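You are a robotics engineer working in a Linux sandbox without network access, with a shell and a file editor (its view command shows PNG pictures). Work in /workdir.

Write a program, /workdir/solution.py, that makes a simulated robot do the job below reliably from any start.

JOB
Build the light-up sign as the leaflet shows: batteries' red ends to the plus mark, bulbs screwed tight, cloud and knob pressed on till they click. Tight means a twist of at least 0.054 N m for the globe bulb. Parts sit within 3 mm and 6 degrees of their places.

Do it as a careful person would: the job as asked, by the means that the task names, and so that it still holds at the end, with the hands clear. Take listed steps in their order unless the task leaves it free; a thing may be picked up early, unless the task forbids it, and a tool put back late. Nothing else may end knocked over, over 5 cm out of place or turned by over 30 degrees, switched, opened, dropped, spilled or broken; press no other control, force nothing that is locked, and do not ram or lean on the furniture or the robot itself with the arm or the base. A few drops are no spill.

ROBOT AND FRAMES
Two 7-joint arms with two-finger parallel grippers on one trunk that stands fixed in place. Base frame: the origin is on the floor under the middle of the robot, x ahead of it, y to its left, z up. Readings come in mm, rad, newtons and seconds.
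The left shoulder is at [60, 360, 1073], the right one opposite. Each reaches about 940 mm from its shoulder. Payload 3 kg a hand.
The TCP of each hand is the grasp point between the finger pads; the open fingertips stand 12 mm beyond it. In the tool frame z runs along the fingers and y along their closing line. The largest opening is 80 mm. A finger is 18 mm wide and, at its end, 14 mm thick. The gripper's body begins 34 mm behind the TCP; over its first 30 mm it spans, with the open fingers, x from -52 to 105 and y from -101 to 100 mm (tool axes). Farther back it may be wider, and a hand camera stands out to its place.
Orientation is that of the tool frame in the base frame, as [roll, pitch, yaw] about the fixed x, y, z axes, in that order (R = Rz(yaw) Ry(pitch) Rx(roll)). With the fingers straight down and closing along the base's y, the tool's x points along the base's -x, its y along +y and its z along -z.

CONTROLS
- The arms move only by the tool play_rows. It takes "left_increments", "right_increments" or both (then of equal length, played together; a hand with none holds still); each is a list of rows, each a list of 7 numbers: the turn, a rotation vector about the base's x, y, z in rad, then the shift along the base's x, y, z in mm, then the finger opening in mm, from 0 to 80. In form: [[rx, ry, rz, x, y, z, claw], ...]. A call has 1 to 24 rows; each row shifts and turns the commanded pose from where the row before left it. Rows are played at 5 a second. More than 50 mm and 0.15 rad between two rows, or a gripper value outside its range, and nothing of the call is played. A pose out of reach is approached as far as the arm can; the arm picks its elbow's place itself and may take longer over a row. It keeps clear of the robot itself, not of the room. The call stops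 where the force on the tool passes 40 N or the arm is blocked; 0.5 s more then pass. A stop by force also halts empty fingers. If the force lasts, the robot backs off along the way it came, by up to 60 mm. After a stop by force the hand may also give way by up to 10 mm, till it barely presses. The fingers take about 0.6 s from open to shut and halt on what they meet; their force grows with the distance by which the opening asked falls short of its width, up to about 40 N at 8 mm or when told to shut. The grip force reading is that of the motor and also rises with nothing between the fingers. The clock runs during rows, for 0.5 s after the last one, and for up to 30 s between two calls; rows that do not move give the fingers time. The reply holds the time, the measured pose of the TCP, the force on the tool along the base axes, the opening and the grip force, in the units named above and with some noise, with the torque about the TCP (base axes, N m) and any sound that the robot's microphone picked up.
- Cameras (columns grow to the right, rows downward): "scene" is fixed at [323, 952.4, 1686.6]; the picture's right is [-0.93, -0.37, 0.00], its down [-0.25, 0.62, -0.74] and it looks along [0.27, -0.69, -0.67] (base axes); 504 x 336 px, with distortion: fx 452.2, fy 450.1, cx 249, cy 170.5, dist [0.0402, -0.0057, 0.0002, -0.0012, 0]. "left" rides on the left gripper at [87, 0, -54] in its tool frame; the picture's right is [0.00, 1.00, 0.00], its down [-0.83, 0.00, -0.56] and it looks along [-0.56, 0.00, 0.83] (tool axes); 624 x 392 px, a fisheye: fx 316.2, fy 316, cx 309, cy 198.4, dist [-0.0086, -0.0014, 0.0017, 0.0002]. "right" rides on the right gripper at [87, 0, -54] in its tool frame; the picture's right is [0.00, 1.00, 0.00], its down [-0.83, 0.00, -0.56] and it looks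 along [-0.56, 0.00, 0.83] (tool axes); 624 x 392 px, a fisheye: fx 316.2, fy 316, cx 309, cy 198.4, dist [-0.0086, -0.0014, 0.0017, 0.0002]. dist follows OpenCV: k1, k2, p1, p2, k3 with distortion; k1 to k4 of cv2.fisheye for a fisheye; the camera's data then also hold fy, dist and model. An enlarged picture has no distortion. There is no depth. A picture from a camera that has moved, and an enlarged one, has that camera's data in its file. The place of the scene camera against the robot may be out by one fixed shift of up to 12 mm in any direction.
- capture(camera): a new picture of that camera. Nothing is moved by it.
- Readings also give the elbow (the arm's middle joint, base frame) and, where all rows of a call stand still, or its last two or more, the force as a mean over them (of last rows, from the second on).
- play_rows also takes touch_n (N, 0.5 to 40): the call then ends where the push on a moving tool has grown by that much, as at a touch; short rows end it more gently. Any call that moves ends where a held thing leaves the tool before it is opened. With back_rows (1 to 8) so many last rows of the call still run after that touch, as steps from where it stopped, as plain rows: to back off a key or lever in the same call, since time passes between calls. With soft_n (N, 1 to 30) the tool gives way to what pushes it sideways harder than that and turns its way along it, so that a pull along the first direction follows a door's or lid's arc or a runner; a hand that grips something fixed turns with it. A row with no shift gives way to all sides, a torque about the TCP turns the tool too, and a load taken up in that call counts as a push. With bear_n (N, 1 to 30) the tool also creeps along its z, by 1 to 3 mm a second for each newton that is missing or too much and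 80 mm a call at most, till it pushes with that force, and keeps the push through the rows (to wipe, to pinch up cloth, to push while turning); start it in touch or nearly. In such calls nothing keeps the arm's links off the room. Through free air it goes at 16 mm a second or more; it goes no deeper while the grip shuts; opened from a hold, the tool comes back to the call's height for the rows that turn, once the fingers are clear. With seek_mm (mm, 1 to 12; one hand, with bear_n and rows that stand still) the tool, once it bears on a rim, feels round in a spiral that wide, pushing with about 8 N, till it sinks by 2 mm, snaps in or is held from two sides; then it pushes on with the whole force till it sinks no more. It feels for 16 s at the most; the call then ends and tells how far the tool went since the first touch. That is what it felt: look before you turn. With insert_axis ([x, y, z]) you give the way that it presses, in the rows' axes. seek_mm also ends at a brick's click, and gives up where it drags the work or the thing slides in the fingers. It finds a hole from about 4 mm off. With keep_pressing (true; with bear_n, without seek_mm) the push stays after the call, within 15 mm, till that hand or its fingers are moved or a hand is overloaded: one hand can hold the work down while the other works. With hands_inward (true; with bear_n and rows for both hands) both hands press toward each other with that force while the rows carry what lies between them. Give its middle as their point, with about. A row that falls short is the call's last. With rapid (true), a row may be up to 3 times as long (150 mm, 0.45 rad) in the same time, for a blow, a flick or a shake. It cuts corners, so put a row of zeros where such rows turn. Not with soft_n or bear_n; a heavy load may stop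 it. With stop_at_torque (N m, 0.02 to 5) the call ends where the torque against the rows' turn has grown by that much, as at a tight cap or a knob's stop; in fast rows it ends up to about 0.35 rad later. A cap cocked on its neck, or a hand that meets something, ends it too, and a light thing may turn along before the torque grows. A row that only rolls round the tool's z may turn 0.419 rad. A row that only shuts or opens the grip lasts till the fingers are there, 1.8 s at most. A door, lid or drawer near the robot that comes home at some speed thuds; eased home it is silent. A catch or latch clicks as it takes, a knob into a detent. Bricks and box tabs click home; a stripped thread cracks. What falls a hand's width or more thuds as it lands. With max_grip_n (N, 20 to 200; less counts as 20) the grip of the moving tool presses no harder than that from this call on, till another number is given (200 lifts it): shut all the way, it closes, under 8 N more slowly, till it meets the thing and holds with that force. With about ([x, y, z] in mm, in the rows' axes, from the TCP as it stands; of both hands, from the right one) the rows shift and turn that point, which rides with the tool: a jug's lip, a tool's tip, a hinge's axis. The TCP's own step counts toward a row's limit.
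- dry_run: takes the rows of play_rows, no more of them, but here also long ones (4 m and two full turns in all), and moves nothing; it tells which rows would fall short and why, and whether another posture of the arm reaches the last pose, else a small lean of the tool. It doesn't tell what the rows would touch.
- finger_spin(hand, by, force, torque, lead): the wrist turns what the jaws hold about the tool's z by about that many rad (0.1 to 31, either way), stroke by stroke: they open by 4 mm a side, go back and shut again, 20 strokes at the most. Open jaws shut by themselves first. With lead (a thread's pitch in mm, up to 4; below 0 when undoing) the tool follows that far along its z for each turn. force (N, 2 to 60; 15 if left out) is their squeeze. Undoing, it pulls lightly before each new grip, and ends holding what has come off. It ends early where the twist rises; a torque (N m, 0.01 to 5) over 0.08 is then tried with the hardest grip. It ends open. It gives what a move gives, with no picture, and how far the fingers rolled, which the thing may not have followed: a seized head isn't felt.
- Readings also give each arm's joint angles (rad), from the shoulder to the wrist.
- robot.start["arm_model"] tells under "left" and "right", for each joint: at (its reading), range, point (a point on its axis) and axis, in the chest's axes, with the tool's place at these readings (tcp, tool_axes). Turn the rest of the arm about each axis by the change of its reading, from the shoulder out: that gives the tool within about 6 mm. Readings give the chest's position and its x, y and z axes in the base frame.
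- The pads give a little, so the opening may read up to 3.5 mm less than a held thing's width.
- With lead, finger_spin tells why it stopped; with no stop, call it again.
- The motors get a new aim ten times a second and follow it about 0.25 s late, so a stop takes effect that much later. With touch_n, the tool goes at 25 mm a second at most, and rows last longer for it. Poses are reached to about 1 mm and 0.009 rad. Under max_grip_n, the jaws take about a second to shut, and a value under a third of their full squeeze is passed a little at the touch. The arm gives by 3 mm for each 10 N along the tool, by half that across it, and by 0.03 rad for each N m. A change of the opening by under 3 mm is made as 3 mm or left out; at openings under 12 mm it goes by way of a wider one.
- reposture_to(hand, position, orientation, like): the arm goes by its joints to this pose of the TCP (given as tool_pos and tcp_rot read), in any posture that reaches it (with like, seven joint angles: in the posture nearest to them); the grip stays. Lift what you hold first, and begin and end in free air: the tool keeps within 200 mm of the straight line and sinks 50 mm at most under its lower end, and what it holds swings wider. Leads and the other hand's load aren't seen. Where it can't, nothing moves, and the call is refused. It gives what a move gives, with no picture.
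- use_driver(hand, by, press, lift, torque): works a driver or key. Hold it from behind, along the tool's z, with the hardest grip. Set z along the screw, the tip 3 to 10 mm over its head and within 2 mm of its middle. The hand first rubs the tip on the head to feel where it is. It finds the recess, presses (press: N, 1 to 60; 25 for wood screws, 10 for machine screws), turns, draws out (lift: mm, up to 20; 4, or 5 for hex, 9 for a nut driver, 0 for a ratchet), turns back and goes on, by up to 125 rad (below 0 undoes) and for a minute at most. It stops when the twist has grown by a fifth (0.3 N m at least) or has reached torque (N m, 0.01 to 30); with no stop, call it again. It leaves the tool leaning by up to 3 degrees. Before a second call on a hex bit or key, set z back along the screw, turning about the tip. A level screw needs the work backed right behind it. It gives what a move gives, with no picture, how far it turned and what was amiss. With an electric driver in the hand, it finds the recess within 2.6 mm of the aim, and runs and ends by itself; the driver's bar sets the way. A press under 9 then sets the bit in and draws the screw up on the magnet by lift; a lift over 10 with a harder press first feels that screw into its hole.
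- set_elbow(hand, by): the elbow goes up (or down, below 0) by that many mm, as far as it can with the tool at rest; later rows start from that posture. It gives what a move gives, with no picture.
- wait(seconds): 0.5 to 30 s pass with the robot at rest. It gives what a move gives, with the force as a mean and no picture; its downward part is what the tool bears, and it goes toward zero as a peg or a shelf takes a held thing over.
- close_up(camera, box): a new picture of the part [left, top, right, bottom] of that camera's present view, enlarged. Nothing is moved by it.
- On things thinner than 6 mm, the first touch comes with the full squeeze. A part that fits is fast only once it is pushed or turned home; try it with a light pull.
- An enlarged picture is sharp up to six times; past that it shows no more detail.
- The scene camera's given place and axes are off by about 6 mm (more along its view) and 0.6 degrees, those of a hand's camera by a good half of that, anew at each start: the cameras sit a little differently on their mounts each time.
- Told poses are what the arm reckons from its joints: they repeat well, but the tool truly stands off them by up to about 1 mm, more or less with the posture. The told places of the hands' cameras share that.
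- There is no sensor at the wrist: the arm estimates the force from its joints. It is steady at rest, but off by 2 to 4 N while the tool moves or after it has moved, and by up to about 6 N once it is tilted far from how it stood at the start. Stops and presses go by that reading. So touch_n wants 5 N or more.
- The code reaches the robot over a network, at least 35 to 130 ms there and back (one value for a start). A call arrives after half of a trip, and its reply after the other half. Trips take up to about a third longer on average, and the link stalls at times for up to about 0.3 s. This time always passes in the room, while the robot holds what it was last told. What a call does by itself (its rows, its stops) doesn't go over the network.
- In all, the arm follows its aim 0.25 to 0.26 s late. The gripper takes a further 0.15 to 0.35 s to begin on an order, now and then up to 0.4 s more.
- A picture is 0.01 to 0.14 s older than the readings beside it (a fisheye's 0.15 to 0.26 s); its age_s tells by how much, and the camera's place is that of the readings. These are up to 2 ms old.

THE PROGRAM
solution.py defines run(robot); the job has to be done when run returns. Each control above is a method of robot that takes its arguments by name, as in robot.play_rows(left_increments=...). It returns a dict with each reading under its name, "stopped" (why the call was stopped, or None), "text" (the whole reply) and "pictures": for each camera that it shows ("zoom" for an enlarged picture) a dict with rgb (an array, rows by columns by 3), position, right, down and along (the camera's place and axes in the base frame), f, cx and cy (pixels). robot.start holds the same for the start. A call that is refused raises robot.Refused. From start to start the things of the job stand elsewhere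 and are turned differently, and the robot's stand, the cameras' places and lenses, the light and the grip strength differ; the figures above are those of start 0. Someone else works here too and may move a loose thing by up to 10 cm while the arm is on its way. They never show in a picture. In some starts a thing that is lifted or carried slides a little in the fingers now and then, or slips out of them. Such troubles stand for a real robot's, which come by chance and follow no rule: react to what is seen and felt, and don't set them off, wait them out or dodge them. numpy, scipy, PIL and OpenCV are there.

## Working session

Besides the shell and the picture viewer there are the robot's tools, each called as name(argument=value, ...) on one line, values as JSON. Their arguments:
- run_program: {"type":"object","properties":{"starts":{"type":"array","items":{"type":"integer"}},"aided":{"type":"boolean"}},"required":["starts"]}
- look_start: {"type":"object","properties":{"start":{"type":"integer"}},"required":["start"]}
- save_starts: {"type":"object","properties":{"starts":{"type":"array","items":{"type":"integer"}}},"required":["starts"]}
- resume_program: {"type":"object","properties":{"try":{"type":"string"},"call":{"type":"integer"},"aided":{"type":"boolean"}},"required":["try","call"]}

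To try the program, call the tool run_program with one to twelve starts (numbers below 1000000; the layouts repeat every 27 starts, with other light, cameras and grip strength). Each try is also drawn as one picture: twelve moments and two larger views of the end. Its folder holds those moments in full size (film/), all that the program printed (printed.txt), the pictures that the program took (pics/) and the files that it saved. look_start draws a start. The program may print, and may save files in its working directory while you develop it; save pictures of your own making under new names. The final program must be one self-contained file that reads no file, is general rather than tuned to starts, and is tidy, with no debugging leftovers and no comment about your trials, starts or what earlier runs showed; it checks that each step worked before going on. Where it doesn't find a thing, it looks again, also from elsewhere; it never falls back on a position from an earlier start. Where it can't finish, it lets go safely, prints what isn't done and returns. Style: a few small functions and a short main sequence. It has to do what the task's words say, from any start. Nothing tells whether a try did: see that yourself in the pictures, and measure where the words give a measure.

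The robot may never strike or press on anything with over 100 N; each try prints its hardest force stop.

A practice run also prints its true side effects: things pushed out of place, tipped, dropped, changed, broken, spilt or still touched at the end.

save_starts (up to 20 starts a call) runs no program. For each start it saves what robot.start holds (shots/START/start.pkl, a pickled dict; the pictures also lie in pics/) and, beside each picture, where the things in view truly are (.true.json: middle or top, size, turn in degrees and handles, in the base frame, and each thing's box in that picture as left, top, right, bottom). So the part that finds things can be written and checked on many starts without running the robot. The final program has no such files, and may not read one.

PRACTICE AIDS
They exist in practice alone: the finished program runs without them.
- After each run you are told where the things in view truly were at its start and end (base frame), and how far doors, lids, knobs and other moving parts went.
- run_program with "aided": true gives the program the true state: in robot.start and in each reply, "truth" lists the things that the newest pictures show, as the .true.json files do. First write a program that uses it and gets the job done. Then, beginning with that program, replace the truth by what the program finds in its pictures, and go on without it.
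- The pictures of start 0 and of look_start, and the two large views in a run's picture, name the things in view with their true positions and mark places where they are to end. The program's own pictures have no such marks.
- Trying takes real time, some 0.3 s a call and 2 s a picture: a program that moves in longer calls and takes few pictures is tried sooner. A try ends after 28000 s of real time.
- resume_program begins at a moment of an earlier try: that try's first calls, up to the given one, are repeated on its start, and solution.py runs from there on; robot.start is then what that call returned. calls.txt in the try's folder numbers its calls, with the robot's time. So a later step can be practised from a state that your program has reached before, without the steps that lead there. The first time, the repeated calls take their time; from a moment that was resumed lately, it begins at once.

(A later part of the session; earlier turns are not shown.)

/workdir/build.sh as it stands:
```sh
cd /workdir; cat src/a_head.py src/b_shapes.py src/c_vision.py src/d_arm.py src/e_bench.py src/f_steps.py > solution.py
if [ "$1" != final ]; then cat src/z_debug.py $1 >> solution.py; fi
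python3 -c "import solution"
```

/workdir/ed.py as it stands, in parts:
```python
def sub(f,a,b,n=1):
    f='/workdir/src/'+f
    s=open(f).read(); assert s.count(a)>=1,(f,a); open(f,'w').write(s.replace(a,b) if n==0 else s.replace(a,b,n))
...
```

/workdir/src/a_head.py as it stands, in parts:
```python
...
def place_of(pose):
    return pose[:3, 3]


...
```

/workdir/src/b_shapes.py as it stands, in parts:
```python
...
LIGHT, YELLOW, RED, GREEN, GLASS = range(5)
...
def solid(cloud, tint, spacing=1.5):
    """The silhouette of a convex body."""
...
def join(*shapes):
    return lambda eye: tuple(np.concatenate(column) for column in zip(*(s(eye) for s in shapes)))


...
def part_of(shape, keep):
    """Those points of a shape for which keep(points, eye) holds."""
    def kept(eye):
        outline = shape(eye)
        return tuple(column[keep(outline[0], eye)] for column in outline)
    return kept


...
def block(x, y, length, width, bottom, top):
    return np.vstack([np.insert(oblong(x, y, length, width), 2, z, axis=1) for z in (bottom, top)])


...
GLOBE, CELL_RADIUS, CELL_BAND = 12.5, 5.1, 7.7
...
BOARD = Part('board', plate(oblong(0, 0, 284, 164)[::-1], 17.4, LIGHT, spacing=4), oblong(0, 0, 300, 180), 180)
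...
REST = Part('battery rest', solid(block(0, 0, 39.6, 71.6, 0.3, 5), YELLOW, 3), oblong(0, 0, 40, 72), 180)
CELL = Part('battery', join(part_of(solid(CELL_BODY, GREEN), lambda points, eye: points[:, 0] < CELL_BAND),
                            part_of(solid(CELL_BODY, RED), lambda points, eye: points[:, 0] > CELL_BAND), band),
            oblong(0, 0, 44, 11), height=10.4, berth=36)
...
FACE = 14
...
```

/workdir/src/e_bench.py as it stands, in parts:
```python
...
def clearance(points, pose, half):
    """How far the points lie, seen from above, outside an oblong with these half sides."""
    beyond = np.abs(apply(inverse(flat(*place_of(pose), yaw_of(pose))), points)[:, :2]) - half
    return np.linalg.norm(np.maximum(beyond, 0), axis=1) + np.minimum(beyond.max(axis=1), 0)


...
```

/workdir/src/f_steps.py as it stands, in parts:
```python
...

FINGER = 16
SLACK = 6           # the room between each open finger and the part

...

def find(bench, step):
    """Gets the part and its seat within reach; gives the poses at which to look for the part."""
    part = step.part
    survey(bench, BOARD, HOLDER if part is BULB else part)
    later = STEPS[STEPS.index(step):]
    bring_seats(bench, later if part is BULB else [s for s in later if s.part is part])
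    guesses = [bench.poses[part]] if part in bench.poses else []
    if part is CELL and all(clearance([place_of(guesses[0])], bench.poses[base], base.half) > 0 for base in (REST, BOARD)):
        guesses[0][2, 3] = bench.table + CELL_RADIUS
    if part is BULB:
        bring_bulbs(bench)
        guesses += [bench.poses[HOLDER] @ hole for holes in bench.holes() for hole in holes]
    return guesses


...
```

```bash
cd /workdir && cat ed.py && cat src/z_debug.py && cat show.sh brief.sh && sed -n '243p;818p' solution.py
```

```text
def sub(f,a,b,n=1):
    f='/workdir/src/'+f
    s=open(f).read(); assert s.count(a)>=1,(f,a); open(f,'w').write(s.replace(a,b) if n==0 else s.replace(a,b,n))
def between(f,a,b,new):
    f='/workdir/src/'+f
    s=open(f).read(); i=s.index(a); j=s.index(b,i+1) if b else len(s); open(f,'w').write(s[:i]+new+s[j:])
A,B,C,D,E,F,Z='a_head.py b_shapes.py c_vision.py d_arm.py e_bench.py f_steps.py z_debug.py'.split()


# ---- dev logging
import pickle, sys, time, traceback
_print=print; LOG=[]
def print(*a):
    t=' '.join(map(str,a))
    if not LOG: LOG.append(open('log.txt','w'))
    LOG[0].write(t+'\n'); LOG[0].flush()
    if t.startswith(('trouble','not done','the sign')): _print('%.0f'%NOW[0],t)
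np.set_printoptions(precision=2, suppress=True, linewidth=200)
def pp(p): return '(%.1f %.1f %.1f | %.1f %.1f %.1f)'%(*place_of(p), *rotvec_of(turn(z=-yaw_of(p))@p)[:2], yaw_of(p))
def extra(rep):
    t=' / '.join(l[:300] for l in rep['text'].split('\n') if not l.startswith(('left_', 'right_', 'chest', 'time', 'left joints', 'right joints','stops so far')))
    return t.replace("the force on the tool changed by as much as was asked; the commanded pose now lies on the row's line, as far along as the tool got",'TOUCH')
def caller():
    names=[f.name for f in traceback.extract_stack()[:-2] if not f.name.startswith('<') and f.name not in ('persist','run','w','play','call','note')]
    return '>'.join(names[-3:])
NOW=[0]; COUNT=[0]; LAST=[None,None]
_note=Arm.note
def note(self,reply):
    _note(self,reply); NOW[0]=reply['time']; e=extra(reply)
    if e and reply['time']>0 and 'look' not in caller(): print('   %.1f %s %s F%s op %.1f: %s'%(reply['time'],caller(),pp(self.pose),np.array(reply[self.side+'_force']),self.opening,e))
Arm.note=note
def flush():
    if LAST[0] is not None: cv2.imwrite(LAST[1][0]+'.jpg',LAST[1][1],[1,88])
_look=Arm.look
def look(self,*a):
    flush(); v=_look(self,*a); COUNT[0]+=1
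    v.name='%03d_%s'%(COUNT[0],caller().split('>')[-1] if 'look_at' not in caller() else 'hold'); v.hand=self.pose
    LAST[:]=v,(v.name,v.picture['rgb'][:,:,::-1].copy())
    pic=dict(v.picture); pic['rgb']=cv2.imencode('.png',pic['rgb'])[1]
    pickle.dump(dict(pic=pic,mount=self.mount,hand=self.pose),open(v.name+'.pkl','wb'))
    return v
Arm.look=look
_fit=fit
def fit(view,shape,pose,*a):
    p,q=_fit(view,shape,pose,*a); c=caller()
    if 'spot' not in c or q>0.6:
        if view is LAST[0]:
            for u in view.project(apply(p,outline_in(view,shape,p)[0])):
                if abs(u).max()<2000: cv2.circle(LAST[1][1],(int(u[0]*16),int(u[1]*16)),10 if 'spot' not in c else 4,(255,0,255),-1,cv2.LINE_AA,4)
    if 'spot' not in c and 'survey' not in c:
        A=flat(*place_of(pose),yaw_of(view.hand))
        print('  ',view.name,c,'%.2f'%q,pp(p),'d',pp(inverse(A)@p@inverse(pose)@A))
    return p,q
def wrapf(name,show):
    f=globals()[name]
    def w(*a,**k):
        t=time.process_time(); r=f(*a,**k); print('%.1f %s'%(NOW[0],name),show(r,*a),'[%.1fs]'%(time.process_time()-t)); return r
    globals()[name]=w
wrapf('survey',lambda r,b,*a:' '.join('%s(%.0f %.0f %.0f)'%(k.name.split()[-1],*place_of(p)[:2],yaw_of(p)) for k,p in b.poses.items() if k in b.loose()))
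wrapf('calibrate',lambda r,b:(b.arm.mount,b.table))
wrapf('best_stand',lambda r,b,p,c,*a:'%s %s -> %s cost %.1f'%(p.name,pp(b.poses[p]),pp(r),c(r)))
wrapf('choose_grasp',lambda r,b,s,p,o:'%s room %.0f %s roll %.0f short %.0f'%(s.part.name,finger_room(s,p@r[0],o),pp(p@r[0]),b.arm.roll(p@r[0]),b.arm.shortfall(p@r[0]))+' seat %s short %.0f'%(pp(b.poses[BOARD]@r[1]@r[0]),b.arm.shortfall(b.poses[BOARD]@r[1]@r[0])))
wrapf('take',lambda r,a,s,p:'%s hold %s op %.1f'%(s.part.name,pp(r),a.opening))
wrapf('check_hold',lambda r,a,s,h:('kept ' if gap(r,h)<1.5 and twist(r,h)<3 else 'SLID ')+pp(shift(*place_of(r)-place_of(h))@turn(*rotvec_of(r@inverse(h)))))
wrapf('insert',lambda r,b,s,h,seat:'%s at %s'%(s.part.name,pp(inverse(b.poses[BOARD]@seat)@b.arm.pose@h)))
wrapf('make_room',lambda r,*a:pp(r))
wrapf('offset_at_seat',lambda r,*a:'%.2f'%r)
wrapf('press',lambda r,b,s:'z %.1f F %s'%(b.arm.pose[2,3]-b.table-s.seat[2,3]-s.top,b.arm.reply['left_force']))
_match=match
def match(view,part,centre,reach,*a):
    r=_match(view,part,centre,reach,*a)
    if 'spot' not in caller(): print('   rating %s %.2f'%(part.name,r[0]))
    else: RATE[part]=max(RATE.get(part,0),r[0])
    return r
RATE={}
_survey=survey
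def survey(b,*a):
    RATE.clear(); _survey(b,*a); print('   ratings',' '.join('%s %.2f'%(k.name.split()[-1],v) for k,v in RATE.items()))
_run=run
def run(robot):
    try: _run(robot)
    finally: flush()
# show.sh RUN START [width] ; brief.sh hides routine lines
grep -v -E '^(left_|right_|chest|time)' runs/$1_start$2/log.txt | sed 's/_run_code>//' | cut -c1-${3:-260}
sh show.sh $1 $2 ${3:-230} | grep -v -E '_calibrate |sight_board|choose_grasp|check_hold kept|_sight |_hold |_offset_at_seat |   rating'
BOX = join(part_of(solid(block(88, -50, 52, 48.5, FACE, 35), LIGHT, 2), lambda points, eye: abs(points[:, 0] - 88) > 12),
    if part is CELL and all(clearance([place_of(guesses[0])], bench.poses[base], base.half) > 0 for base in (REST, BOARD)):
```

```bash
cd /workdir && python3 - <<'E'
from ed import *
sub(B,"""BOX = join(part_of(solid(block(88, -50, 52, 48.5, FACE, 35), LIGHT, 2), lambda points, eye: abs(points[:, 0] - 88) > 12),
""","""BOX = join(part_of(solid(block(88, -50, 52, 48.5, FACE, 35), LIGHT, 2),
                   lambda points, eye: abs(points[:, 0] - 88) > 12),
""")
sub(F,"""    if part is CELL and all(clearance([place_of(guesses[0])], bench.poses[base], base.half) > 0 for base in (REST, BOARD)):
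        guesses[0][2, 3] = bench.table + CELL_RADIUS
""","""    if part is CELL and on_bare_table(bench, guesses[0]):
        guesses[0][2, 3] = bench.table + CELL_RADIUS
""")
sub(F,"""def find(bench, step):""","""def on_bare_table(bench, pose):
    return all(clearance([place_of(pose)], bench.poses[base], base.half) > 0 for base in (REST, BOARD))


def find(bench, step):""")
sub(F,"FINGER = 16\n","FINGER = 16         # a finger's thickness\n")
E
sh build.sh && awk 'length > 120 {print FILENAME": "FNR": "length}' src/[a-f]_*.py
```

```text
(no output)
```

run_program(starts=[108,109,110,111,112,113,114,115,116,117,120,121])

```text
start 108: the program ran to its end; ended at 1089 s after 459 calls; force stops 0; side effects: none; picture: runs/019_start108/film.png
truly, at the start (base frame, mm): sign board middle [825.0, 69.0, 757.0], turned -84.0 degrees; large star middle [755.0, 353.0, 751.0], turned -87.0 degrees; crescent moon middle [603.0, 304.0, 745.0], turned -107.0 degrees; globe bulb middle [608.0, -132.0, 767.0], turned -96.0 degrees; globe bulb middle [663.0, -138.0, 767.0], turned -96.0 degrees; globe bulb middle [717.0, -143.0, 767.0], turned -96.0 degrees; globe bulb middle [772.0, -149.0, 767.0], turned -96.0 degrees; globe bulb middle [827.0, -154.0, 767.0], turned -96.0 degrees; small battery middle [601.0, 42.0, 751.0], turned -69.0 degrees; small battery middle [640.0, 57.0, 751.0], turned -69.0 degrees; cloud cover middle [616.0, 159.0, 747.0], turned -61.0 degrees; dimmer knob middle [630.0, -33.0, 748.0], turned -99.0 degrees; bulb holder middle [717.0, -143.0, 749.0], turned -96.0 degrees; battery rest middle [621.0, 49.0, 744.0], turned -69.0 degrees
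truly, at the end (base frame, mm): sign board middle [824.0, 67.0, 757.0], turned -85.0 degrees; large star middle [820.0, 128.0, 765.0], turned -85.0 degrees; crescent moon middle [880.0, 12.0, 759.0], turned -85.0 degrees; globe bulb middle [863.0, 130.0, 778.0], turned 128.0 degrees; globe bulb middle [824.0, 175.0, 778.0], turned 127.0 degrees; globe bulb middle [832.0, 80.0, 778.0], turned 157.0 degrees; globe bulb middle [770.0, 152.0, 778.0], turned 159.0 degrees; globe bulb middle [775.0, 94.0, 778.0], turned 159.0 degrees; cloud cover middle [781.0, -25.0, 777.0], turned -85.0 degrees; dimmer knob middle [885.0, -41.0, 766.0], turned -95.0 degrees
1088 the sign is built

start 109: the program ran to its end; ended at 1117 s after 480 calls; force stops 0; side effects: none; picture: runs/019_start109/film.png
truly, at the start (base frame, mm): sign board middle [771.0, 62.0, 757.0], turned -92.0 degrees; large star middle [772.0, 323.0, 751.0], turned -82.0 degrees; crescent moon middle [621.0, 367.0, 745.0], turned -127.0 degrees; globe bulb middle [623.0, -140.0, 767.0], turned -88.0 degrees; globe bulb middle [678.0, -138.0, 767.0], turned -88.0 degrees; globe bulb middle [733.0, -136.0, 767.0], turned -88.0 degrees; globe bulb middle [788.0, -134.0, 767.0], turned -88.0 degrees; globe bulb middle [843.0, -132.0, 767.0], turned -88.0 degrees; small battery middle [583.0, 34.0, 751.0], turned -85.0 degrees; small battery middle [625.0, 37.0, 751.0], turned -85.0 degrees; cloud cover middle [609.0, 165.0, 747.0], turned -107.0 degrees; dimmer knob middle [579.0, -27.0, 748.0], turned -112.0 degrees; battery rest middle [604.0, 36.0, 744.0], turned -85.0 degrees; bulb holder middle [733.0, -136.0, 749.0], turned -88.0 degrees
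truly, at the end (base frame, mm): sign board middle [765.0, 53.0, 757.0], turned -91.0 degrees; large star middle [767.0, 114.0, 765.0], turned -91.0 degrees; crescent moon middle [815.0, -8.0, 759.0], turned -91.0 degrees; globe bulb middle [811.0, 112.0, 778.0], turned 122.0 degrees; globe bulb middle [777.0, 160.0, 778.0], turned 151.0 degrees; globe bulb middle [775.0, 65.0, 778.0], turned 151.0 degrees; globe bulb middle [721.0, 144.0, 778.0], turned 149.0 degrees; globe bulb middle [719.0, 85.0, 778.0], turned 123.0 degrees; cloud cover middle [714.0, -33.0, 777.0], turned -91.0 degrees; dimmer knob middle [814.0, -61.0, 766.0], turned -79.0 degrees
148 trouble: the cloud is not well in the fingers
1117 the sign is built

start 110: the program ran to its end; ended at 1041 s after 442 calls; force stops 0; side effects: none; picture: runs/019_start110/film.png
truly, at the start (base frame, mm): sign board middle [766.0, 85.0, 757.0], turned -89.0 degrees; large star middle [795.0, 355.0, 751.0], turned -92.0 degrees; crescent moon middle [637.0, 379.0, 745.0], turned -107.0 degrees; globe bulb middle [581.0, -136.0, 767.0], turned -90.0 degrees; globe bulb middle [636.0, -136.0, 767.0], turned -90.0 degrees; globe bulb middle [691.0, -136.0, 767.0], turned -90.0 degrees; globe bulb middle [746.0, -137.0, 767.0], turned -90.0 degrees; globe bulb middle [801.0, -137.0, 767.0], turned -90.0 degrees; small battery middle [578.0, 75.0, 751.0], turned -87.0 degrees; small battery middle [620.0, 77.0, 751.0], turned -87.0 degrees; cloud cover middle [599.0, 206.0, 747.0], turned -76.0 degrees; dimmer knob middle [584.0, 20.0, 748.0], turned -54.0 degrees; bulb holder middle [691.0, -136.0, 749.0], turned -90.0 degrees; battery rest middle [599.0, 76.0, 744.0], turned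 -87.0 degrees
truly, at the end (base frame, mm): sign board middle [763.0, 82.0, 757.0], turned -88.0 degrees; large star middle [763.0, 143.0, 765.0], turned -88.0 degrees; crescent moon middle [816.0, 24.0, 759.0], turned -88.0 degrees; globe bulb middle [805.0, 144.0, 778.0], turned 123.0 degrees; globe bulb middle [770.0, 190.0, 778.0], turned 122.0 degrees; globe bulb middle [772.0, 95.0, 778.0], turned 124.0 degrees; globe bulb middle [714.0, 170.0, 778.0], turned 123.0 degrees; globe bulb middle [716.0, 112.0, 778.0], turned 124.0 degrees; cloud cover middle [716.0, -7.0, 777.0], turned -88.0 degrees; dimmer knob middle [818.0, -29.0, 766.0], turned -22.0 degrees
1041 the sign is built

start 111: the program ran to its end; ended at 1191 s after 508 calls; force stops 0; side effects: none; picture: runs/019_start111/film.png
truly, at the start (base frame, mm): sign board middle [799.0, 54.0, 757.0], turned -89.0 degrees; large star middle [767.0, 327.0, 751.0], turned -70.0 degrees; crescent moon middle [627.0, 357.0, 745.0], turned -93.0 degrees; globe bulb middle [635.0, -149.0, 767.0], turned -87.0 degrees; globe bulb middle [690.0, -146.0, 767.0], turned -87.0 degrees; globe bulb middle [745.0, -143.0, 767.0], turned -87.0 degrees; globe bulb middle [800.0, -140.0, 767.0], turned -87.0 degrees; globe bulb middle [855.0, -138.0, 767.0], turned -87.0 degrees; small battery middle [578.0, 104.0, 751.0], turned -92.0 degrees; small battery middle [620.0, 103.0, 751.0], turned -92.0 degrees; cloud cover middle [617.0, 197.0, 747.0], turned -99.0 degrees; dimmer knob middle [661.0, 28.0, 748.0], turned -93.0 degrees; battery rest middle [599.0, 103.0, 744.0], turned -92.0 degrees; bulb holder middle [745.0, -143.0, 749.0], turned -87.0 degrees
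truly, at the end (base frame, mm): sign board middle [796.0, 43.0, 757.0], turned -91.0 degrees; large star middle [799.0, 104.0, 765.0], turned -91.0 degrees; crescent moon middle [847.0, -18.0, 759.0], turned -91.0 degrees; globe bulb middle [842.0, 102.0, 778.0], turned 152.0 degrees; globe bulb middle [808.0, 150.0, 778.0], turned 152.0 degrees; globe bulb middle [806.0, 55.0, 778.0], turned 122.0 degrees; globe bulb middle [752.0, 134.0, 778.0], turned 122.0 degrees; globe bulb middle [751.0, 75.0, 778.0], turned 121.0 degrees; cloud cover middle [745.0, -44.0, 777.0], turned -91.0 degrees; dimmer knob middle [846.0, -71.0, 766.0], turned -65.0 degrees
273 trouble: the star is not well in the fingers
1163 trouble: the board is not back in its place
1191 the sign is built

start 112: the program ran to its end; ended at 1129 s after 463 calls; force stops 0; side effects: none; picture: runs/019_start112/film.png
truly, at the start (base frame, mm): sign board middle [779.0, 81.0, 757.0], turned -85.0 degrees; large star middle [759.0, 385.0, 751.0], turned -93.0 degrees; crescent moon middle [603.0, 355.0, 745.0], turned -135.0 degrees; globe bulb middle [674.0, -118.0, 767.0], turned -88.0 degrees; globe bulb middle [729.0, -117.0, 767.0], turned -88.0 degrees; globe bulb middle [784.0, -115.0, 767.0], turned -88.0 degrees; globe bulb middle [839.0, -114.0, 767.0], turned -88.0 degrees; globe bulb middle [894.0, -112.0, 767.0], turned -88.0 degrees; small battery middle [592.0, 53.0, 751.0], turned -78.0 degrees; small battery middle [633.0, 62.0, 751.0], turned -78.0 degrees; cloud cover middle [593.0, 188.0, 747.0], turned -86.0 degrees; dimmer knob middle [641.0, -18.0, 748.0], turned -110.0 degrees; battery rest middle [613.0, 58.0, 744.0], turned -78.0 degrees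; bulb holder middle [784.0, -115.0, 749.0], turned -88.0 degrees
truly, at the end (base frame, mm): sign board middle [775.0, 84.0, 757.0], turned -83.0 degrees; large star middle [768.0, 144.0, 765.0], turned -83.0 degrees; crescent moon middle [833.0, 31.0, 759.0], turned -83.0 degrees; globe bulb middle [811.0, 149.0, 778.0], turned 130.0 degrees; globe bulb middle [771.0, 192.0, 778.0], turned 161.0 degrees; globe bulb middle [782.0, 97.0, 778.0], turned 160.0 degrees; globe bulb middle [718.0, 167.0, 778.0], turned 159.0 degrees; globe bulb middle [725.0, 108.0, 778.0], turned 131.0 degrees; cloud cover middle [736.0, -9.0, 777.0], turned -83.0 degrees; dimmer knob middle [840.0, -22.0, 766.0], turned -107.0 degrees
1122 trouble: the board is not back in its place
1129 the sign is built

start 113: the program ran to its end; ended at 1111 s after 470 calls; force stops 0; side effects: none; picture: runs/019_start113/film.png
truly, at the start (base frame, mm): sign board middle [785.0, 77.0, 757.0], turned -85.0 degrees; large star middle [826.0, 342.0, 751.0], turned -90.0 degrees; crescent moon middle [643.0, 365.0, 745.0], turned -105.0 degrees; globe bulb middle [692.0, -122.0, 767.0], turned -95.0 degrees; globe bulb middle [747.0, -127.0, 767.0], turned -95.0 degrees; globe bulb middle [802.0, -132.0, 767.0], turned -95.0 degrees; globe bulb middle [856.0, -137.0, 767.0], turned -95.0 degrees; globe bulb middle [911.0, -142.0, 767.0], turned -95.0 degrees; small battery middle [580.0, 105.0, 751.0], turned -72.0 degrees; small battery middle [620.0, 118.0, 751.0], turned -72.0 degrees; cloud cover middle [612.0, 222.0, 747.0], turned -68.0 degrees; dimmer knob middle [589.0, 40.0, 748.0], turned -117.0 degrees; battery rest middle [600.0, 112.0, 744.0],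 turned -72.0 degrees; bulb holder middle [802.0, -132.0, 749.0], turned -95.0 degrees
truly, at the end (base frame, mm): sign board middle [781.0, 71.0, 757.0], turned -85.0 degrees; large star middle [778.0, 131.0, 765.0], turned -84.0 degrees; crescent moon middle [839.0, 16.0, 759.0], turned -85.0 degrees; globe bulb middle [820.0, 135.0, 778.0], turned 128.0 degrees; globe bulb middle [781.0, 179.0, 778.0], turned 127.0 degrees; globe bulb middle [790.0, 84.0, 778.0], turned 99.0 degrees; globe bulb middle [727.0, 155.0, 778.0], turned 97.0 degrees; globe bulb middle [732.0, 97.0, 778.0], turned 99.0 degrees; small battery middle [728.0, -23.0, 763.0], turned -85.0 degrees; cloud cover middle [740.0, -21.0, 777.0], turned -85.0 degrees; dimmer knob middle [844.0, -37.0, 766.0], turned -110.0 degrees
1111 the sign is built

start 114: the program ran to its end; ended at 1086 s after 466 calls; force stops 0; side effects: none; picture: runs/019_start114/film.png
truly, at the start (base frame, mm): sign board middle [786.0, 71.0, 757.0], turned -89.0 degrees; large star middle [761.0, 368.0, 751.0], turned -106.0 degrees; crescent moon middle [599.0, 329.0, 745.0], turned -107.0 degrees; globe bulb middle [582.0, -146.0, 767.0], turned -90.0 degrees; globe bulb middle [637.0, -146.0, 767.0], turned -90.0 degrees; globe bulb middle [692.0, -146.0, 767.0], turned -90.0 degrees; globe bulb middle [747.0, -146.0, 767.0], turned -90.0 degrees; globe bulb middle [802.0, -147.0, 767.0], turned -90.0 degrees; small battery middle [598.0, 108.0, 751.0], turned -122.0 degrees; small battery middle [633.0, 85.0, 751.0], turned -122.0 degrees; cloud cover middle [585.0, 216.0, 747.0], turned -90.0 degrees; dimmer knob middle [576.0, -11.0, 748.0], turned -101.0 degrees; bulb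 holder middle [692.0, -146.0, 749.0], turned -90.0 degrees; battery rest middle [616.0, 97.0, 744.0], turned -122.0 degrees
truly, at the end (base frame, mm): sign board middle [782.0, 69.0, 757.0], turned -88.0 degrees; large star middle [781.0, 130.0, 765.0], turned -88.0 degrees; crescent moon middle [835.0, 11.0, 759.0], turned -88.0 degrees; globe bulb middle [824.0, 130.0, 778.0], turned 125.0 degrees; globe bulb middle [788.0, 177.0, 778.0], turned 124.0 degrees; globe bulb middle [791.0, 82.0, 778.0], turned 157.0 degrees; globe bulb middle [732.0, 157.0, 778.0], turned 154.0 degrees; globe bulb middle [734.0, 98.0, 778.0], turned 127.0 degrees; cloud cover middle [735.0, -20.0, 777.0], turned -88.0 degrees; dimmer knob middle [837.0, -42.0, 766.0], turned -69.0 degrees
253 trouble: the star is not well in the fingers
1086 the sign is built

start 115: the program ran to its end; ended at 321 s after 191 calls; force stops 0; side effects: none; picture: runs/019_start115/film.png
truly, at the start (base frame, mm): sign board middle [776.0, 59.0, 757.0], turned -84.0 degrees; large star middle [778.0, 363.0, 751.0], turned -68.0 degrees; crescent moon middle [588.0, 343.0, 745.0], turned -128.0 degrees; globe bulb middle [605.0, -144.0, 767.0], turned -93.0 degrees; globe bulb middle [660.0, -147.0, 767.0], turned -93.0 degrees; globe bulb middle [714.0, -149.0, 767.0], turned -93.0 degrees; globe bulb middle [769.0, -152.0, 767.0], turned -93.0 degrees; globe bulb middle [824.0, -154.0, 767.0], turned -93.0 degrees; small battery middle [581.0, 59.0, 751.0], turned -88.0 degrees; small battery middle [623.0, 61.0, 751.0], turned -88.0 degrees; cloud cover middle [616.0, 186.0, 747.0], turned -71.0 degrees; dimmer knob middle [597.0, -48.0, 748.0], turned -81.0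 degrees; battery rest middle [602.0, 60.0, 744.0], turned -88.0 degrees; bulb holder middle [714.0, -149.0, 749.0], turned -93.0 degrees; leaflet middle [1046.0, 224.0, 873.0], turned -91.0 degrees
truly, at the end (base frame, mm): sign board middle [736.0, 132.0, 757.0], turned -85.0 degrees; large star middle [778.0, 363.0, 751.0], turned -68.0 degrees; crescent moon middle [718.0, 171.0, 767.0], turned -93.0 degrees; globe bulb middle [605.0, -144.0, 767.0], turned -93.0 degrees; globe bulb middle [660.0, -147.0, 767.0], turned -93.0 degrees; globe bulb middle [714.0, -149.0, 767.0], turned -93.0 degrees; globe bulb middle [769.0, -152.0, 767.0], turned -93.0 degrees; globe bulb middle [824.0, -154.0, 767.0], turned -93.0 degrees; cloud cover middle [694.0, 40.0, 777.0], turned -85.0 degrees; dimmer knob middle [597.0, -48.0, 748.0], turned -81.0 degrees
261 trouble: the part slipped out of the fingers
274 trouble: the fingers do not get down by the moon
290 trouble: the fingers do not get down by the moon
304 trouble: the fingers do not get down by the moon
308 trouble: the board is not back in its place
311 trouble: the board is not back in its place
314 trouble: the board is not back in its place
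316 trouble: the board is not back in its place
321 not done: moon, star, bulb, bulb, bulb, bulb, bulb, knob, board back in its place

start 116: the program ran to its end; ended at 1134 s after 488 calls; force stops 3, the hardest at 40 N; side effects: none; picture: runs/019_start116/film.png
truly, at the start (base frame, mm): sign board middle [806.0, 71.0, 757.0], turned -96.0 degrees; large star middle [753.0, 332.0, 751.0], turned -86.0 degrees; crescent moon middle [629.0, 293.0, 745.0], turned -121.0 degrees; globe bulb middle [597.0, -155.0, 767.0], turned -82.0 degrees; globe bulb middle [651.0, -147.0, 767.0], turned -82.0 degrees; globe bulb middle [706.0, -140.0, 767.0], turned -82.0 degrees; globe bulb middle [760.0, -133.0, 767.0], turned -82.0 degrees; globe bulb middle [815.0, -125.0, 767.0], turned -82.0 degrees; small battery middle [597.0, 38.0, 751.0], turned -80.0 degrees; small battery middle [638.0, 45.0, 751.0], turned -80.0 degrees; cloud cover middle [593.0, 186.0, 747.0], turned -74.0 degrees; dimmer knob middle [632.0, -39.0, 748.0], turned -76.0 degrees; bulb holder middle [706.0, -140.0, 749.0], turned -82.0 degrees; battery rest middle [618.0, 41.0, 744.0], turned -80.0 degrees
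truly, at the end (base frame, mm): sign board middle [800.0, 65.0, 757.0], turned -92.0 degrees; large star middle [803.0, 124.0, 765.0], turned -92.0 degrees; crescent moon middle [850.0, 3.0, 759.0], turned -91.0 degrees; globe bulb middle [846.0, 123.0, 778.0], turned 149.0 degrees; globe bulb middle [813.0, 172.0, 778.0], turned 150.0 degrees; globe bulb middle [810.0, 77.0, 778.0], turned 132.0 degrees; globe bulb middle [756.0, 155.0, 778.0], turned 168.0 degrees; globe bulb middle [754.0, 97.0, 778.0], turned 151.0 degrees; cloud cover middle [748.0, -22.0, 777.0], turned -92.0 degrees; dimmer knob middle [849.0, -50.0, 766.0], turned -46.0 degrees
1134 the sign is built

start 117: the program ran to its end; ended at 1144 s after 502 calls; force stops 0; side effects: none; picture: runs/019_start117/film.png
truly, at the start (base frame, mm): sign board middle [772.0, 66.0, 757.0], turned -90.0 degrees; large star middle [812.0, 319.0, 751.0], turned -80.0 degrees; crescent moon middle [618.0, 271.0, 745.0], turned -122.0 degrees; globe bulb middle [586.0, -160.0, 767.0], turned -89.0 degrees; globe bulb middle [641.0, -159.0, 767.0], turned -89.0 degrees; globe bulb middle [696.0, -158.0, 767.0], turned -89.0 degrees; globe bulb middle [751.0, -157.0, 767.0], turned -89.0 degrees; globe bulb middle [806.0, -156.0, 767.0], turned -89.0 degrees; small battery middle [603.0, 83.0, 751.0], turned -74.0 degrees; small battery middle [644.0, 94.0, 751.0], turned -74.0 degrees; cloud cover middle [606.0, 181.0, 747.0], turned -91.0 degrees; dimmer knob middle [569.0, 22.0, 748.0], turned -89.0 degrees; battery rest middle [623.0, 89.0, 744.0], turned -74.0 degrees; bulb holder middle [696.0, -158.0, 749.0], turned -89.0 degrees
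truly, at the end (base frame, mm): sign board middle [778.0, 49.0, 757.0], turned -90.0 degrees; large star middle [780.0, 110.0, 765.0], turned -90.0 degrees; crescent moon middle [830.0, -11.0, 759.0], turned -90.0 degrees; globe bulb middle [822.0, 109.0, 778.0], turned 124.0 degrees; globe bulb middle [788.0, 157.0, 778.0], turned 152.0 degrees; globe bulb middle [788.0, 62.0, 778.0], turned 152.0 degrees; globe bulb middle [732.0, 139.0, 778.0], turned 153.0 degrees; globe bulb middle [732.0, 80.0, 778.0], turned 151.0 degrees; cloud cover middle [729.0, -39.0, 777.0], turned -90.0 degrees; dimmer knob middle [830.0, -64.0, 766.0], turned -60.0 degrees
250 trouble: the star is not well in the fingers
1144 the sign is built

start 120: the program ran to its end; ended at 1128 s after 490 calls; force stops 0; side effects: none; picture: runs/019_start120/film.png
truly, at the start (base frame, mm): sign board middle [807.0, 79.0, 757.0], turned -94.0 degrees; large star middle [795.0, 383.0, 751.0], turned -61.0 degrees; crescent moon middle [652.0, 314.0, 745.0], turned -94.0 degrees; globe bulb middle [634.0, -110.0, 767.0], turned -91.0 degrees; globe bulb middle [689.0, -112.0, 767.0], turned -91.0 degrees; globe bulb middle [744.0, -113.0, 767.0], turned -91.0 degrees; globe bulb middle [799.0, -114.0, 767.0], turned -91.0 degrees; globe bulb middle [853.0, -115.0, 767.0], turned -91.0 degrees; small battery middle [574.0, 108.0, 751.0], turned -70.0 degrees; small battery middle [613.0, 122.0, 751.0], turned -70.0 degrees; cloud cover middle [634.0, 228.0, 747.0], turned -98.0 degrees; dimmer knob middle [581.0, 11.0, 748.0], turned -73.0 degrees; battery rest middle [594.0, 115.0, 744.0], turned -70.0 degrees; bulb holder middle [744.0, -113.0, 749.0], turned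 -91.0 degrees
truly, at the end (base frame, mm): sign board middle [806.0, 63.0, 757.0], turned -93.0 degrees; large star middle [811.0, 122.0, 765.0], turned -93.0 degrees; crescent moon middle [854.0, 0.0, 759.0], turned -93.0 degrees; globe bulb middle [853.0, 120.0, 778.0], turned 121.0 degrees; globe bulb middle [821.0, 170.0, 778.0], turned 119.0 degrees; globe bulb middle [816.0, 75.0, 778.0], turned 121.0 degrees; globe bulb middle [764.0, 155.0, 778.0], turned 117.0 degrees; globe bulb middle [761.0, 96.0, 778.0], turned 120.0 degrees; cloud cover middle [752.0, -22.0, 777.0], turned -93.0 degrees; dimmer knob middle [851.0, -53.0, 766.0], turned -76.0 degrees
1128 the sign is built

start 121: the program ran to its end; ended at 1127 s after 493 calls; force stops 1, the hardest at 40 N; side effects: none; picture: runs/019_start121/film.png
truly, at the start (base frame, mm): sign board middle [793.0, 72.0, 757.0], turned -90.0 degrees; large star middle [806.0, 379.0, 751.0], turned -82.0 degrees; crescent moon middle [612.0, 332.0, 745.0], turned -126.0 degrees; globe bulb middle [588.0, -113.0, 767.0], turned -94.0 degrees; globe bulb middle [643.0, -117.0, 767.0], turned -94.0 degrees; globe bulb middle [698.0, -121.0, 767.0], turned -94.0 degrees; globe bulb middle [752.0, -126.0, 767.0], turned -94.0 degrees; globe bulb middle [807.0, -130.0, 767.0], turned -94.0 degrees; small battery middle [596.0, 70.0, 751.0], turned -87.0 degrees; small battery middle [638.0, 72.0, 751.0], turned -87.0 degrees; cloud cover middle [600.0, 159.0, 747.0], turned -60.0 degrees; dimmer knob middle [641.0, -9.0, 748.0], turned -84.0 degrees; bulb holder middle [698.0, -121.0, 749.0], turned -94.0 degrees; battery rest middle [617.0, 71.0, 744.0], turned -87.0 degrees
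truly, at the end (base frame, mm): sign board middle [794.0, 65.0, 757.0], turned -92.0 degrees; large star middle [796.0, 125.0, 765.0], turned -92.0 degrees; crescent moon middle [844.0, 3.0, 759.0], turned -92.0 degrees; globe bulb middle [840.0, 123.0, 778.0], turned 122.0 degrees; globe bulb middle [806.0, 172.0, 778.0], turned 119.0 degrees; globe bulb middle [804.0, 77.0, 778.0], turned 148.0 degrees; globe bulb middle [750.0, 155.0, 778.0], turned 149.0 degrees; globe bulb middle [748.0, 96.0, 778.0], turned 121.0 degrees; cloud cover middle [742.0, -22.0, 777.0], turned -92.0 degrees; dimmer knob middle [843.0, -50.0, 766.0], turned -83.0 degrees
285 trouble: the part slipped out of the fingers
1127 the sign is built
```

```bash
cd /workdir && sh show.sh 019 115 250 | awk '/moon/{f=1} f' | tail -90
```

```text
104.8 offset_at_seat 0.67 [0.3s]
   112.7 fit_part>press (748.5 -23.5 781.9 | 0.3 -0.0 -85.0) F[0.6 1.3 7. ] op 0.0: heard: snap
112.7 press z 12.9 F [0.6, 1.3, 7.0] [0.0s]
119.5 survey board(775 66 -85) holder(711 -150 87) rest(601 60 92) star(773 360 4) cloud(616 185 -71) moon(585 338 -137) knob(596 -49 -4) battery(581 59 -88) [1.8s]
   ratings board 0.88 holder 0.48 rest 0.55 star 0.67 cloud 0.80 moon 0.69 knob 0.70 battery 0.71
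119.5 choose_grasp battery room 74 (580.6 59.5 760.9 | 0.0 0.0 -88.3) roll -13 short 0 seat (720.5 -26.7 773.3 | 0.0 0.0 -85.2) short 0 [0.0s]
   017_sight sight>match>match 0.98 (581.7 59.1 751.4 | 0.0 0.0 -88.0) d (-0.8 -0.1 0.0 | 0.0 0.0 -3.0)
   rating battery 0.76
   018_hold fit_part>place>take 0.85 (581.4 59.0 751.4 | 0.0 0.0 -87.9) d (0.0 -0.2 0.0 | 0.0 0.0 0.0)
131.6 take battery hold (0.4 0.1 -9.0 | 0.2 0.1 -0.0) op 9.0 [0.1s]
   019_hold place>insert>check_hold 0.87 (721.0 -29.2 855.9 | 0.0 -0.2 -85.2) d (1.5 0.2 -0.6 | -0.1 -0.4 -0.2)
136.2 check_hold kept (0.0 0.2 0.5 | -0.1 -0.4 -0.2) [0.1s]
   020_insert place>insert>sight_board 0.89 (777.4 66.9 741.0 | 0.0 0.0 -85.3) d (-0.7 -0.8 0.0 | 0.0 0.0 0.3)
145.9 insert battery at (0.3 -0.2 6.1 | 0.1 0.2 0.2) [0.3s]
   021_offset_at_seat place>offset_at_seat>sight_board 0.88 (778.5 66.4 741.0 | 0.0 0.0 -85.1) d (-1.1 -0.3 0.0 | 0.0 0.0 -0.1)
   021_offset_at_seat fit_part>place>offset_at_seat 0.85 (724.1 -26.8 769.3 | 0.0 0.0 -85.1) d (0.2 0.0 -0.0 | 0.0 0.0 -0.0)
149.2 offset_at_seat 0.23 [0.3s]
   157.1 fit_part>press (725.2 -26.6 781.4 | 0.3 0.2 -85.3) F[-0.1  3.6 11.2] op 0.0: heard: snap
157.1 press z 12.4 F [-0.1, 3.6, 11.2] [0.0s]
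162.5 survey board(776 66 -85) holder(710 -150 87) rest(601 60 92) star(772 359 4) cloud(616 185 -71) moon(584 337 -129) knob(596 -49 -4) [3.4s]
   ratings board 0.88 holder 0.48 rest 0.60 star 0.67 cloud 0.80 moon 0.78 knob 0.69
162.5 choose_grasp cloud room 13 (613.8 188.1 758.0 | 0.0 0.0 -70.8) roll -9 short 0 seat (732.9 -23.1 788.3 | 0.0 0.0 -85.0) short 0 [0.0s]
   023_sight sight>match>match 0.98 (616.9 186.0 741.0 | 0.0 0.0 -71.0) d (0.2 -0.2 0.0 | 0.0 0.0 0.2)
   rating cloud 0.79
   024_hold fit_part>place>take 0.78 (616.8 185.8 741.0 | 0.0 0.0 -70.5) d (0.2 -0.1 0.0 | 0.0 0.0 0.5)
176.8 take cloud hold (3.9 1.5 -16.2 | -0.2 -0.2 0.8) op 50.2 [0.1s]
   025_hold place>insert>check_hold 0.79 (734.3 -26.6 849.6 | -0.4 0.2 -85.6) d (0.2 -0.3 -0.8 | -0.2 0.2 -0.7)
181.9 check_hold kept (0.0 -0.3 -0.6 | -0.2 0.2 -0.7) [0.1s]
   026_insert place>insert>sight_board 0.79 (778.2 66.9 741.0 | 0.0 0.0 -84.9) d (0.1 0.5 0.0 | 0.0 0.0 -0.2)
193.4 insert cloud at (-0.3 0.3 1.3 | 0.2 -0.1 1.0) [0.4s]
   027_offset_at_seat place>offset_at_seat>sight_board 0.84 (778.0 66.6 741.0 | 0.0 0.0 -85.0) d (0.5 1.3 0.0 | 0.0 0.0 0.2)
   027_offset_at_seat fit_part>place>offset_at_seat 0.93 (736.5 -24.9 772.2 | 0.0 0.0 -84.7) d (-0.4 0.7 0.0 | 0.0 0.0 0.3)
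196.5 offset_at_seat 0.90 [0.2s]
   208.3 fit_part>press (736.6 -26.1 797.4 | 0.2 -0.2 -85.1) F[-3.   1.2 24.5] op 0.0: heard: snap
208.3 press z 12.1 F [-3.0, 1.2, 24.5] [0.0s]
213.4 survey board(776 66 -85) holder(710 -150 87) rest(601 60 92) star(772 359 4) moon(584 338 -126) knob(595 -46 -4) [3.4s]
   ratings board 0.81 holder 0.49 rest 0.59 star 0.66 moon 0.78 knob 0.60
213.4 best_stand board (776.2 65.7 741.0 | 0.0 0.0 -85.0) -> (734.2 135.7 741.0 | 0.0 0.0 -85.0) cost 0.0 [0.1s]
   029_slide bring_seats>slide>sight_board 0.95 (777.9 66.6 741.0 | 0.0 0.0 -84.9) d (0.6 0.2 0.0 | 0.0 0.0 -0.1)
240.2 survey board(736 130 -85) holder(710 -150 87) rest(601 60 92) star(772 359 4) moon(584 337 -129) knob(595 -47 -4) [3.4s]
   ratings board 0.87 holder 0.50 rest 0.60 star 0.67 moon 0.77 knob 0.64
240.2 choose_grasp moon room 72 (593.1 348.2 755.5 | 0.0 0.0 -39.0) roll 7 short 0 seat (791.5 82.6 769.5 | 0.0 0.0 4.6) short 0 [0.0s]
   031_sight sight>match>match 0.97 (585.1 338.4 741.0 | 0.0 0.0 -128.7) d (0.7 0.2 0.0 | 0.0 0.0 -1.4)
   rating moon 0.83
   032_hold fit_part>place>take 0.79 (585.7 338.4 741.0 | 0.0 0.0 -129.4) d (0.4 0.4 0.0 | 0.0 0.0 -0.6)
253.9 take moon hold (0.2 -13.5 -15.0 | 0.0 -0.1 -90.2) op 23.3 [0.1s]
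   258.4 insert>travel>move (754.7 131.9 862.9 | 0.2 0.1 -3.2) F[-0.4  1.3  0.6] op 0.0: stopped in row 8 (left hand): the held thing left the tool; the commanded pose is now the measured one
trouble: the part slipped out of the fingers
263.7 survey board(736 130 -85) holder(713 -150 87) rest(601 60 92) star(772 359 4) moon(728 161 -113) knob(597 -49 -4) [1.2s]
   ratings board 0.87 holder 0.48 rest 0.60 star 0.68 moon 0.53 knob 0.69
263.7 best_stand board (735.6 130.5 741.0 | 0.0 0.0 -85.4) -> (735.6 130.5 741.0 | 0.0 0.0 -85.4) cost 0.0 [0.1s]
263.7 choose_grasp moon room 65 (733.6 173.4 755.5 | 0.0 0.0 -22.7) roll 38 short 0 seat (791.6 82.6 769.5 | 0.0 0.0 4.6) short 0 [0.0s]
   034_sight sight>match>match 0.47 (725.1 158.4 741.0 | 0.0 0.0 -76.1) d (-0.2 1.5 0.0 | 0.0 0.0 3.6)
   rating moon 0.34
   272.5 reach_for>feel>move (726.2 172.3 780.9 | -0.1 -0.0 5.5) F[0.7 0.4 3.4] op 35.9: stopped in row 16 (left hand): TOUCH
   273.7 reach_for>feel>move (725.4 171.9 780.7 | -0.0 -0.1 8.3) F[-0.7  0.6  2.1] op 35.9: stopped in row 3 (left hand): TOUCH
trouble: the fingers do not get down by the moon
278.3 survey board(735 131 -85) holder(710 -150 87) rest(601 60 92) star(772 359 4) moon(729 163 -105) knob(595 -47 -4) [3.3s]
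   ratings board 0.87 holder 0.52 rest 0.60 star 0.67 moon 0.52 knob 0.57
278.3 choose_grasp moon room 69 (732.2 176.3 755.5 | 0.0 0.0 -15.1) roll 45 short 0 seat (791.4 82.8 769.5 | 0.0 0.0 4.6) short 0 [0.0s]
   036_sight sight>match>match 0.48 (726.1 160.8 741.0 | 0.0 0.0 -72.2) d (-0.5 1.5 0.0 | 0.0 0.0 7.5)
   rating moon 0.35
   288.7 reach_for>feel>move (725.2 174.7 782.9 | -0.2 0.1 8.8) F[-0.7  1.   2.2] op 36.3: stopped in row 15 (left hand): TOUCH
   289.8 reach_for>feel>move (725.0 174.5 782.7 | -0.7 0.2 10.0) F[1.3 0.6 2.5] op 36.3: stopped in row 3 (left hand): TOUCH
trouble: the fingers do not get down by the moon
294.5 survey board(736 131 -85) holder(713 -150 87) rest(601 60 92) star(772 359 4) moon(730 162 -92) knob(597 -49 -4) [0.7s]
   ratings board 0.87 holder 0.46 rest 0.60 star 0.66 moon 0.46 knob 0.65
294.5 choose_grasp moon room 69 (731.0 176.1 755.5 | 0.0 0.0 -2.5) roll 58 short 0 seat (791.6 82.7 769.5 | 0.0 0.0 4.6) short 0 [0.0s]
   038_sight sight>match>match 0.50 (726.8 164.9 741.0 | 0.0 0.0 -70.2) d (-0.0 0.3 0.0 | 0.0 0.0 4.2)
   rating moon 0.37
   302.5 reach_for>feel>move (724.9 177.2 783.1 | 0.2 -0.3 14.2) F[0.4 2.8 2.5] op 35.5: stopped in row 16 (left hand): TOUCH
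   303.6 reach_for>feel>move (724.9 177.0 782.9 | -0.4 -0.2 15.7) F[0.1 0.  1.8] op 35.7: stopped in row 2 (left hand): TOUCH
trouble: the fingers do not get down by the moon
308.1 survey board(736 131 -85) holder(713 -150 87) rest(601 60 92) star(772 359 4) moon(731 164 -93) knob(595 -47 -4) [0.8s]
   ratings board 0.87 holder 0.48 rest 0.60 star 0.67 moon 0.49 knob 0.72
308.1 best_stand board (735.5 130.7 741.0 | 0.0 0.0 -85.4) -> (735.5 130.7 741.0 | 0.0 0.0 -84.7) cost 90.4 [0.2s]
trouble: the board is not back in its place
311.0 survey board(736 130 -85) holder(713 -150 87) rest(601 60 92) star(772 359 4) moon(731 164 -94) knob(595 -47 -4) [0.7s]
   ratings board 0.87 holder 0.47 rest 0.60 star 0.67 moon 0.49 knob 0.57
311.0 best_stand board (735.6 130.5 741.0 | 0.0 0.0 -85.4) -> (735.6 130.5 741.0 | 0.0 0.0 -84.7) cost 90.4 [0.2s]
trouble: the board is not back in its place
313.6 survey board(736 131 -85) holder(714 -150 87) rest(601 60 92) star(773 359 4) moon(731 163 -94) knob(596 -49 -4) [0.8s]
   ratings board 0.87 holder 0.49 rest 0.60 star 0.67 moon 0.50 knob 0.83
313.6 best_stand board (735.7 130.5 741.0 | 0.0 0.0 -85.4) -> (735.7 130.5 741.0 | 0.0 0.0 -84.7) cost 90.4 [0.2s]
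trouble: the board is not back in its place
316.4 survey board(735 130 -85) holder(713 -150 87) rest(601 60 92) star(772 359 4) moon(731 163 -93) knob(596 -49 -4) [0.7s]
   ratings board 0.87 holder 0.48 rest 0.60 star 0.67 moon 0.50 knob 0.70
316.4 best_stand board (735.2 130.5 741.0 | 0.0 0.0 -85.5) -> (735.2 130.5 741.0 | 0.0 0.0 -84.8) cost 90.4 [0.2s]
trouble: the board is not back in its place
not done: moon, star, bulb, bulb, bulb, bulb, bulb, knob, board back in its place
```

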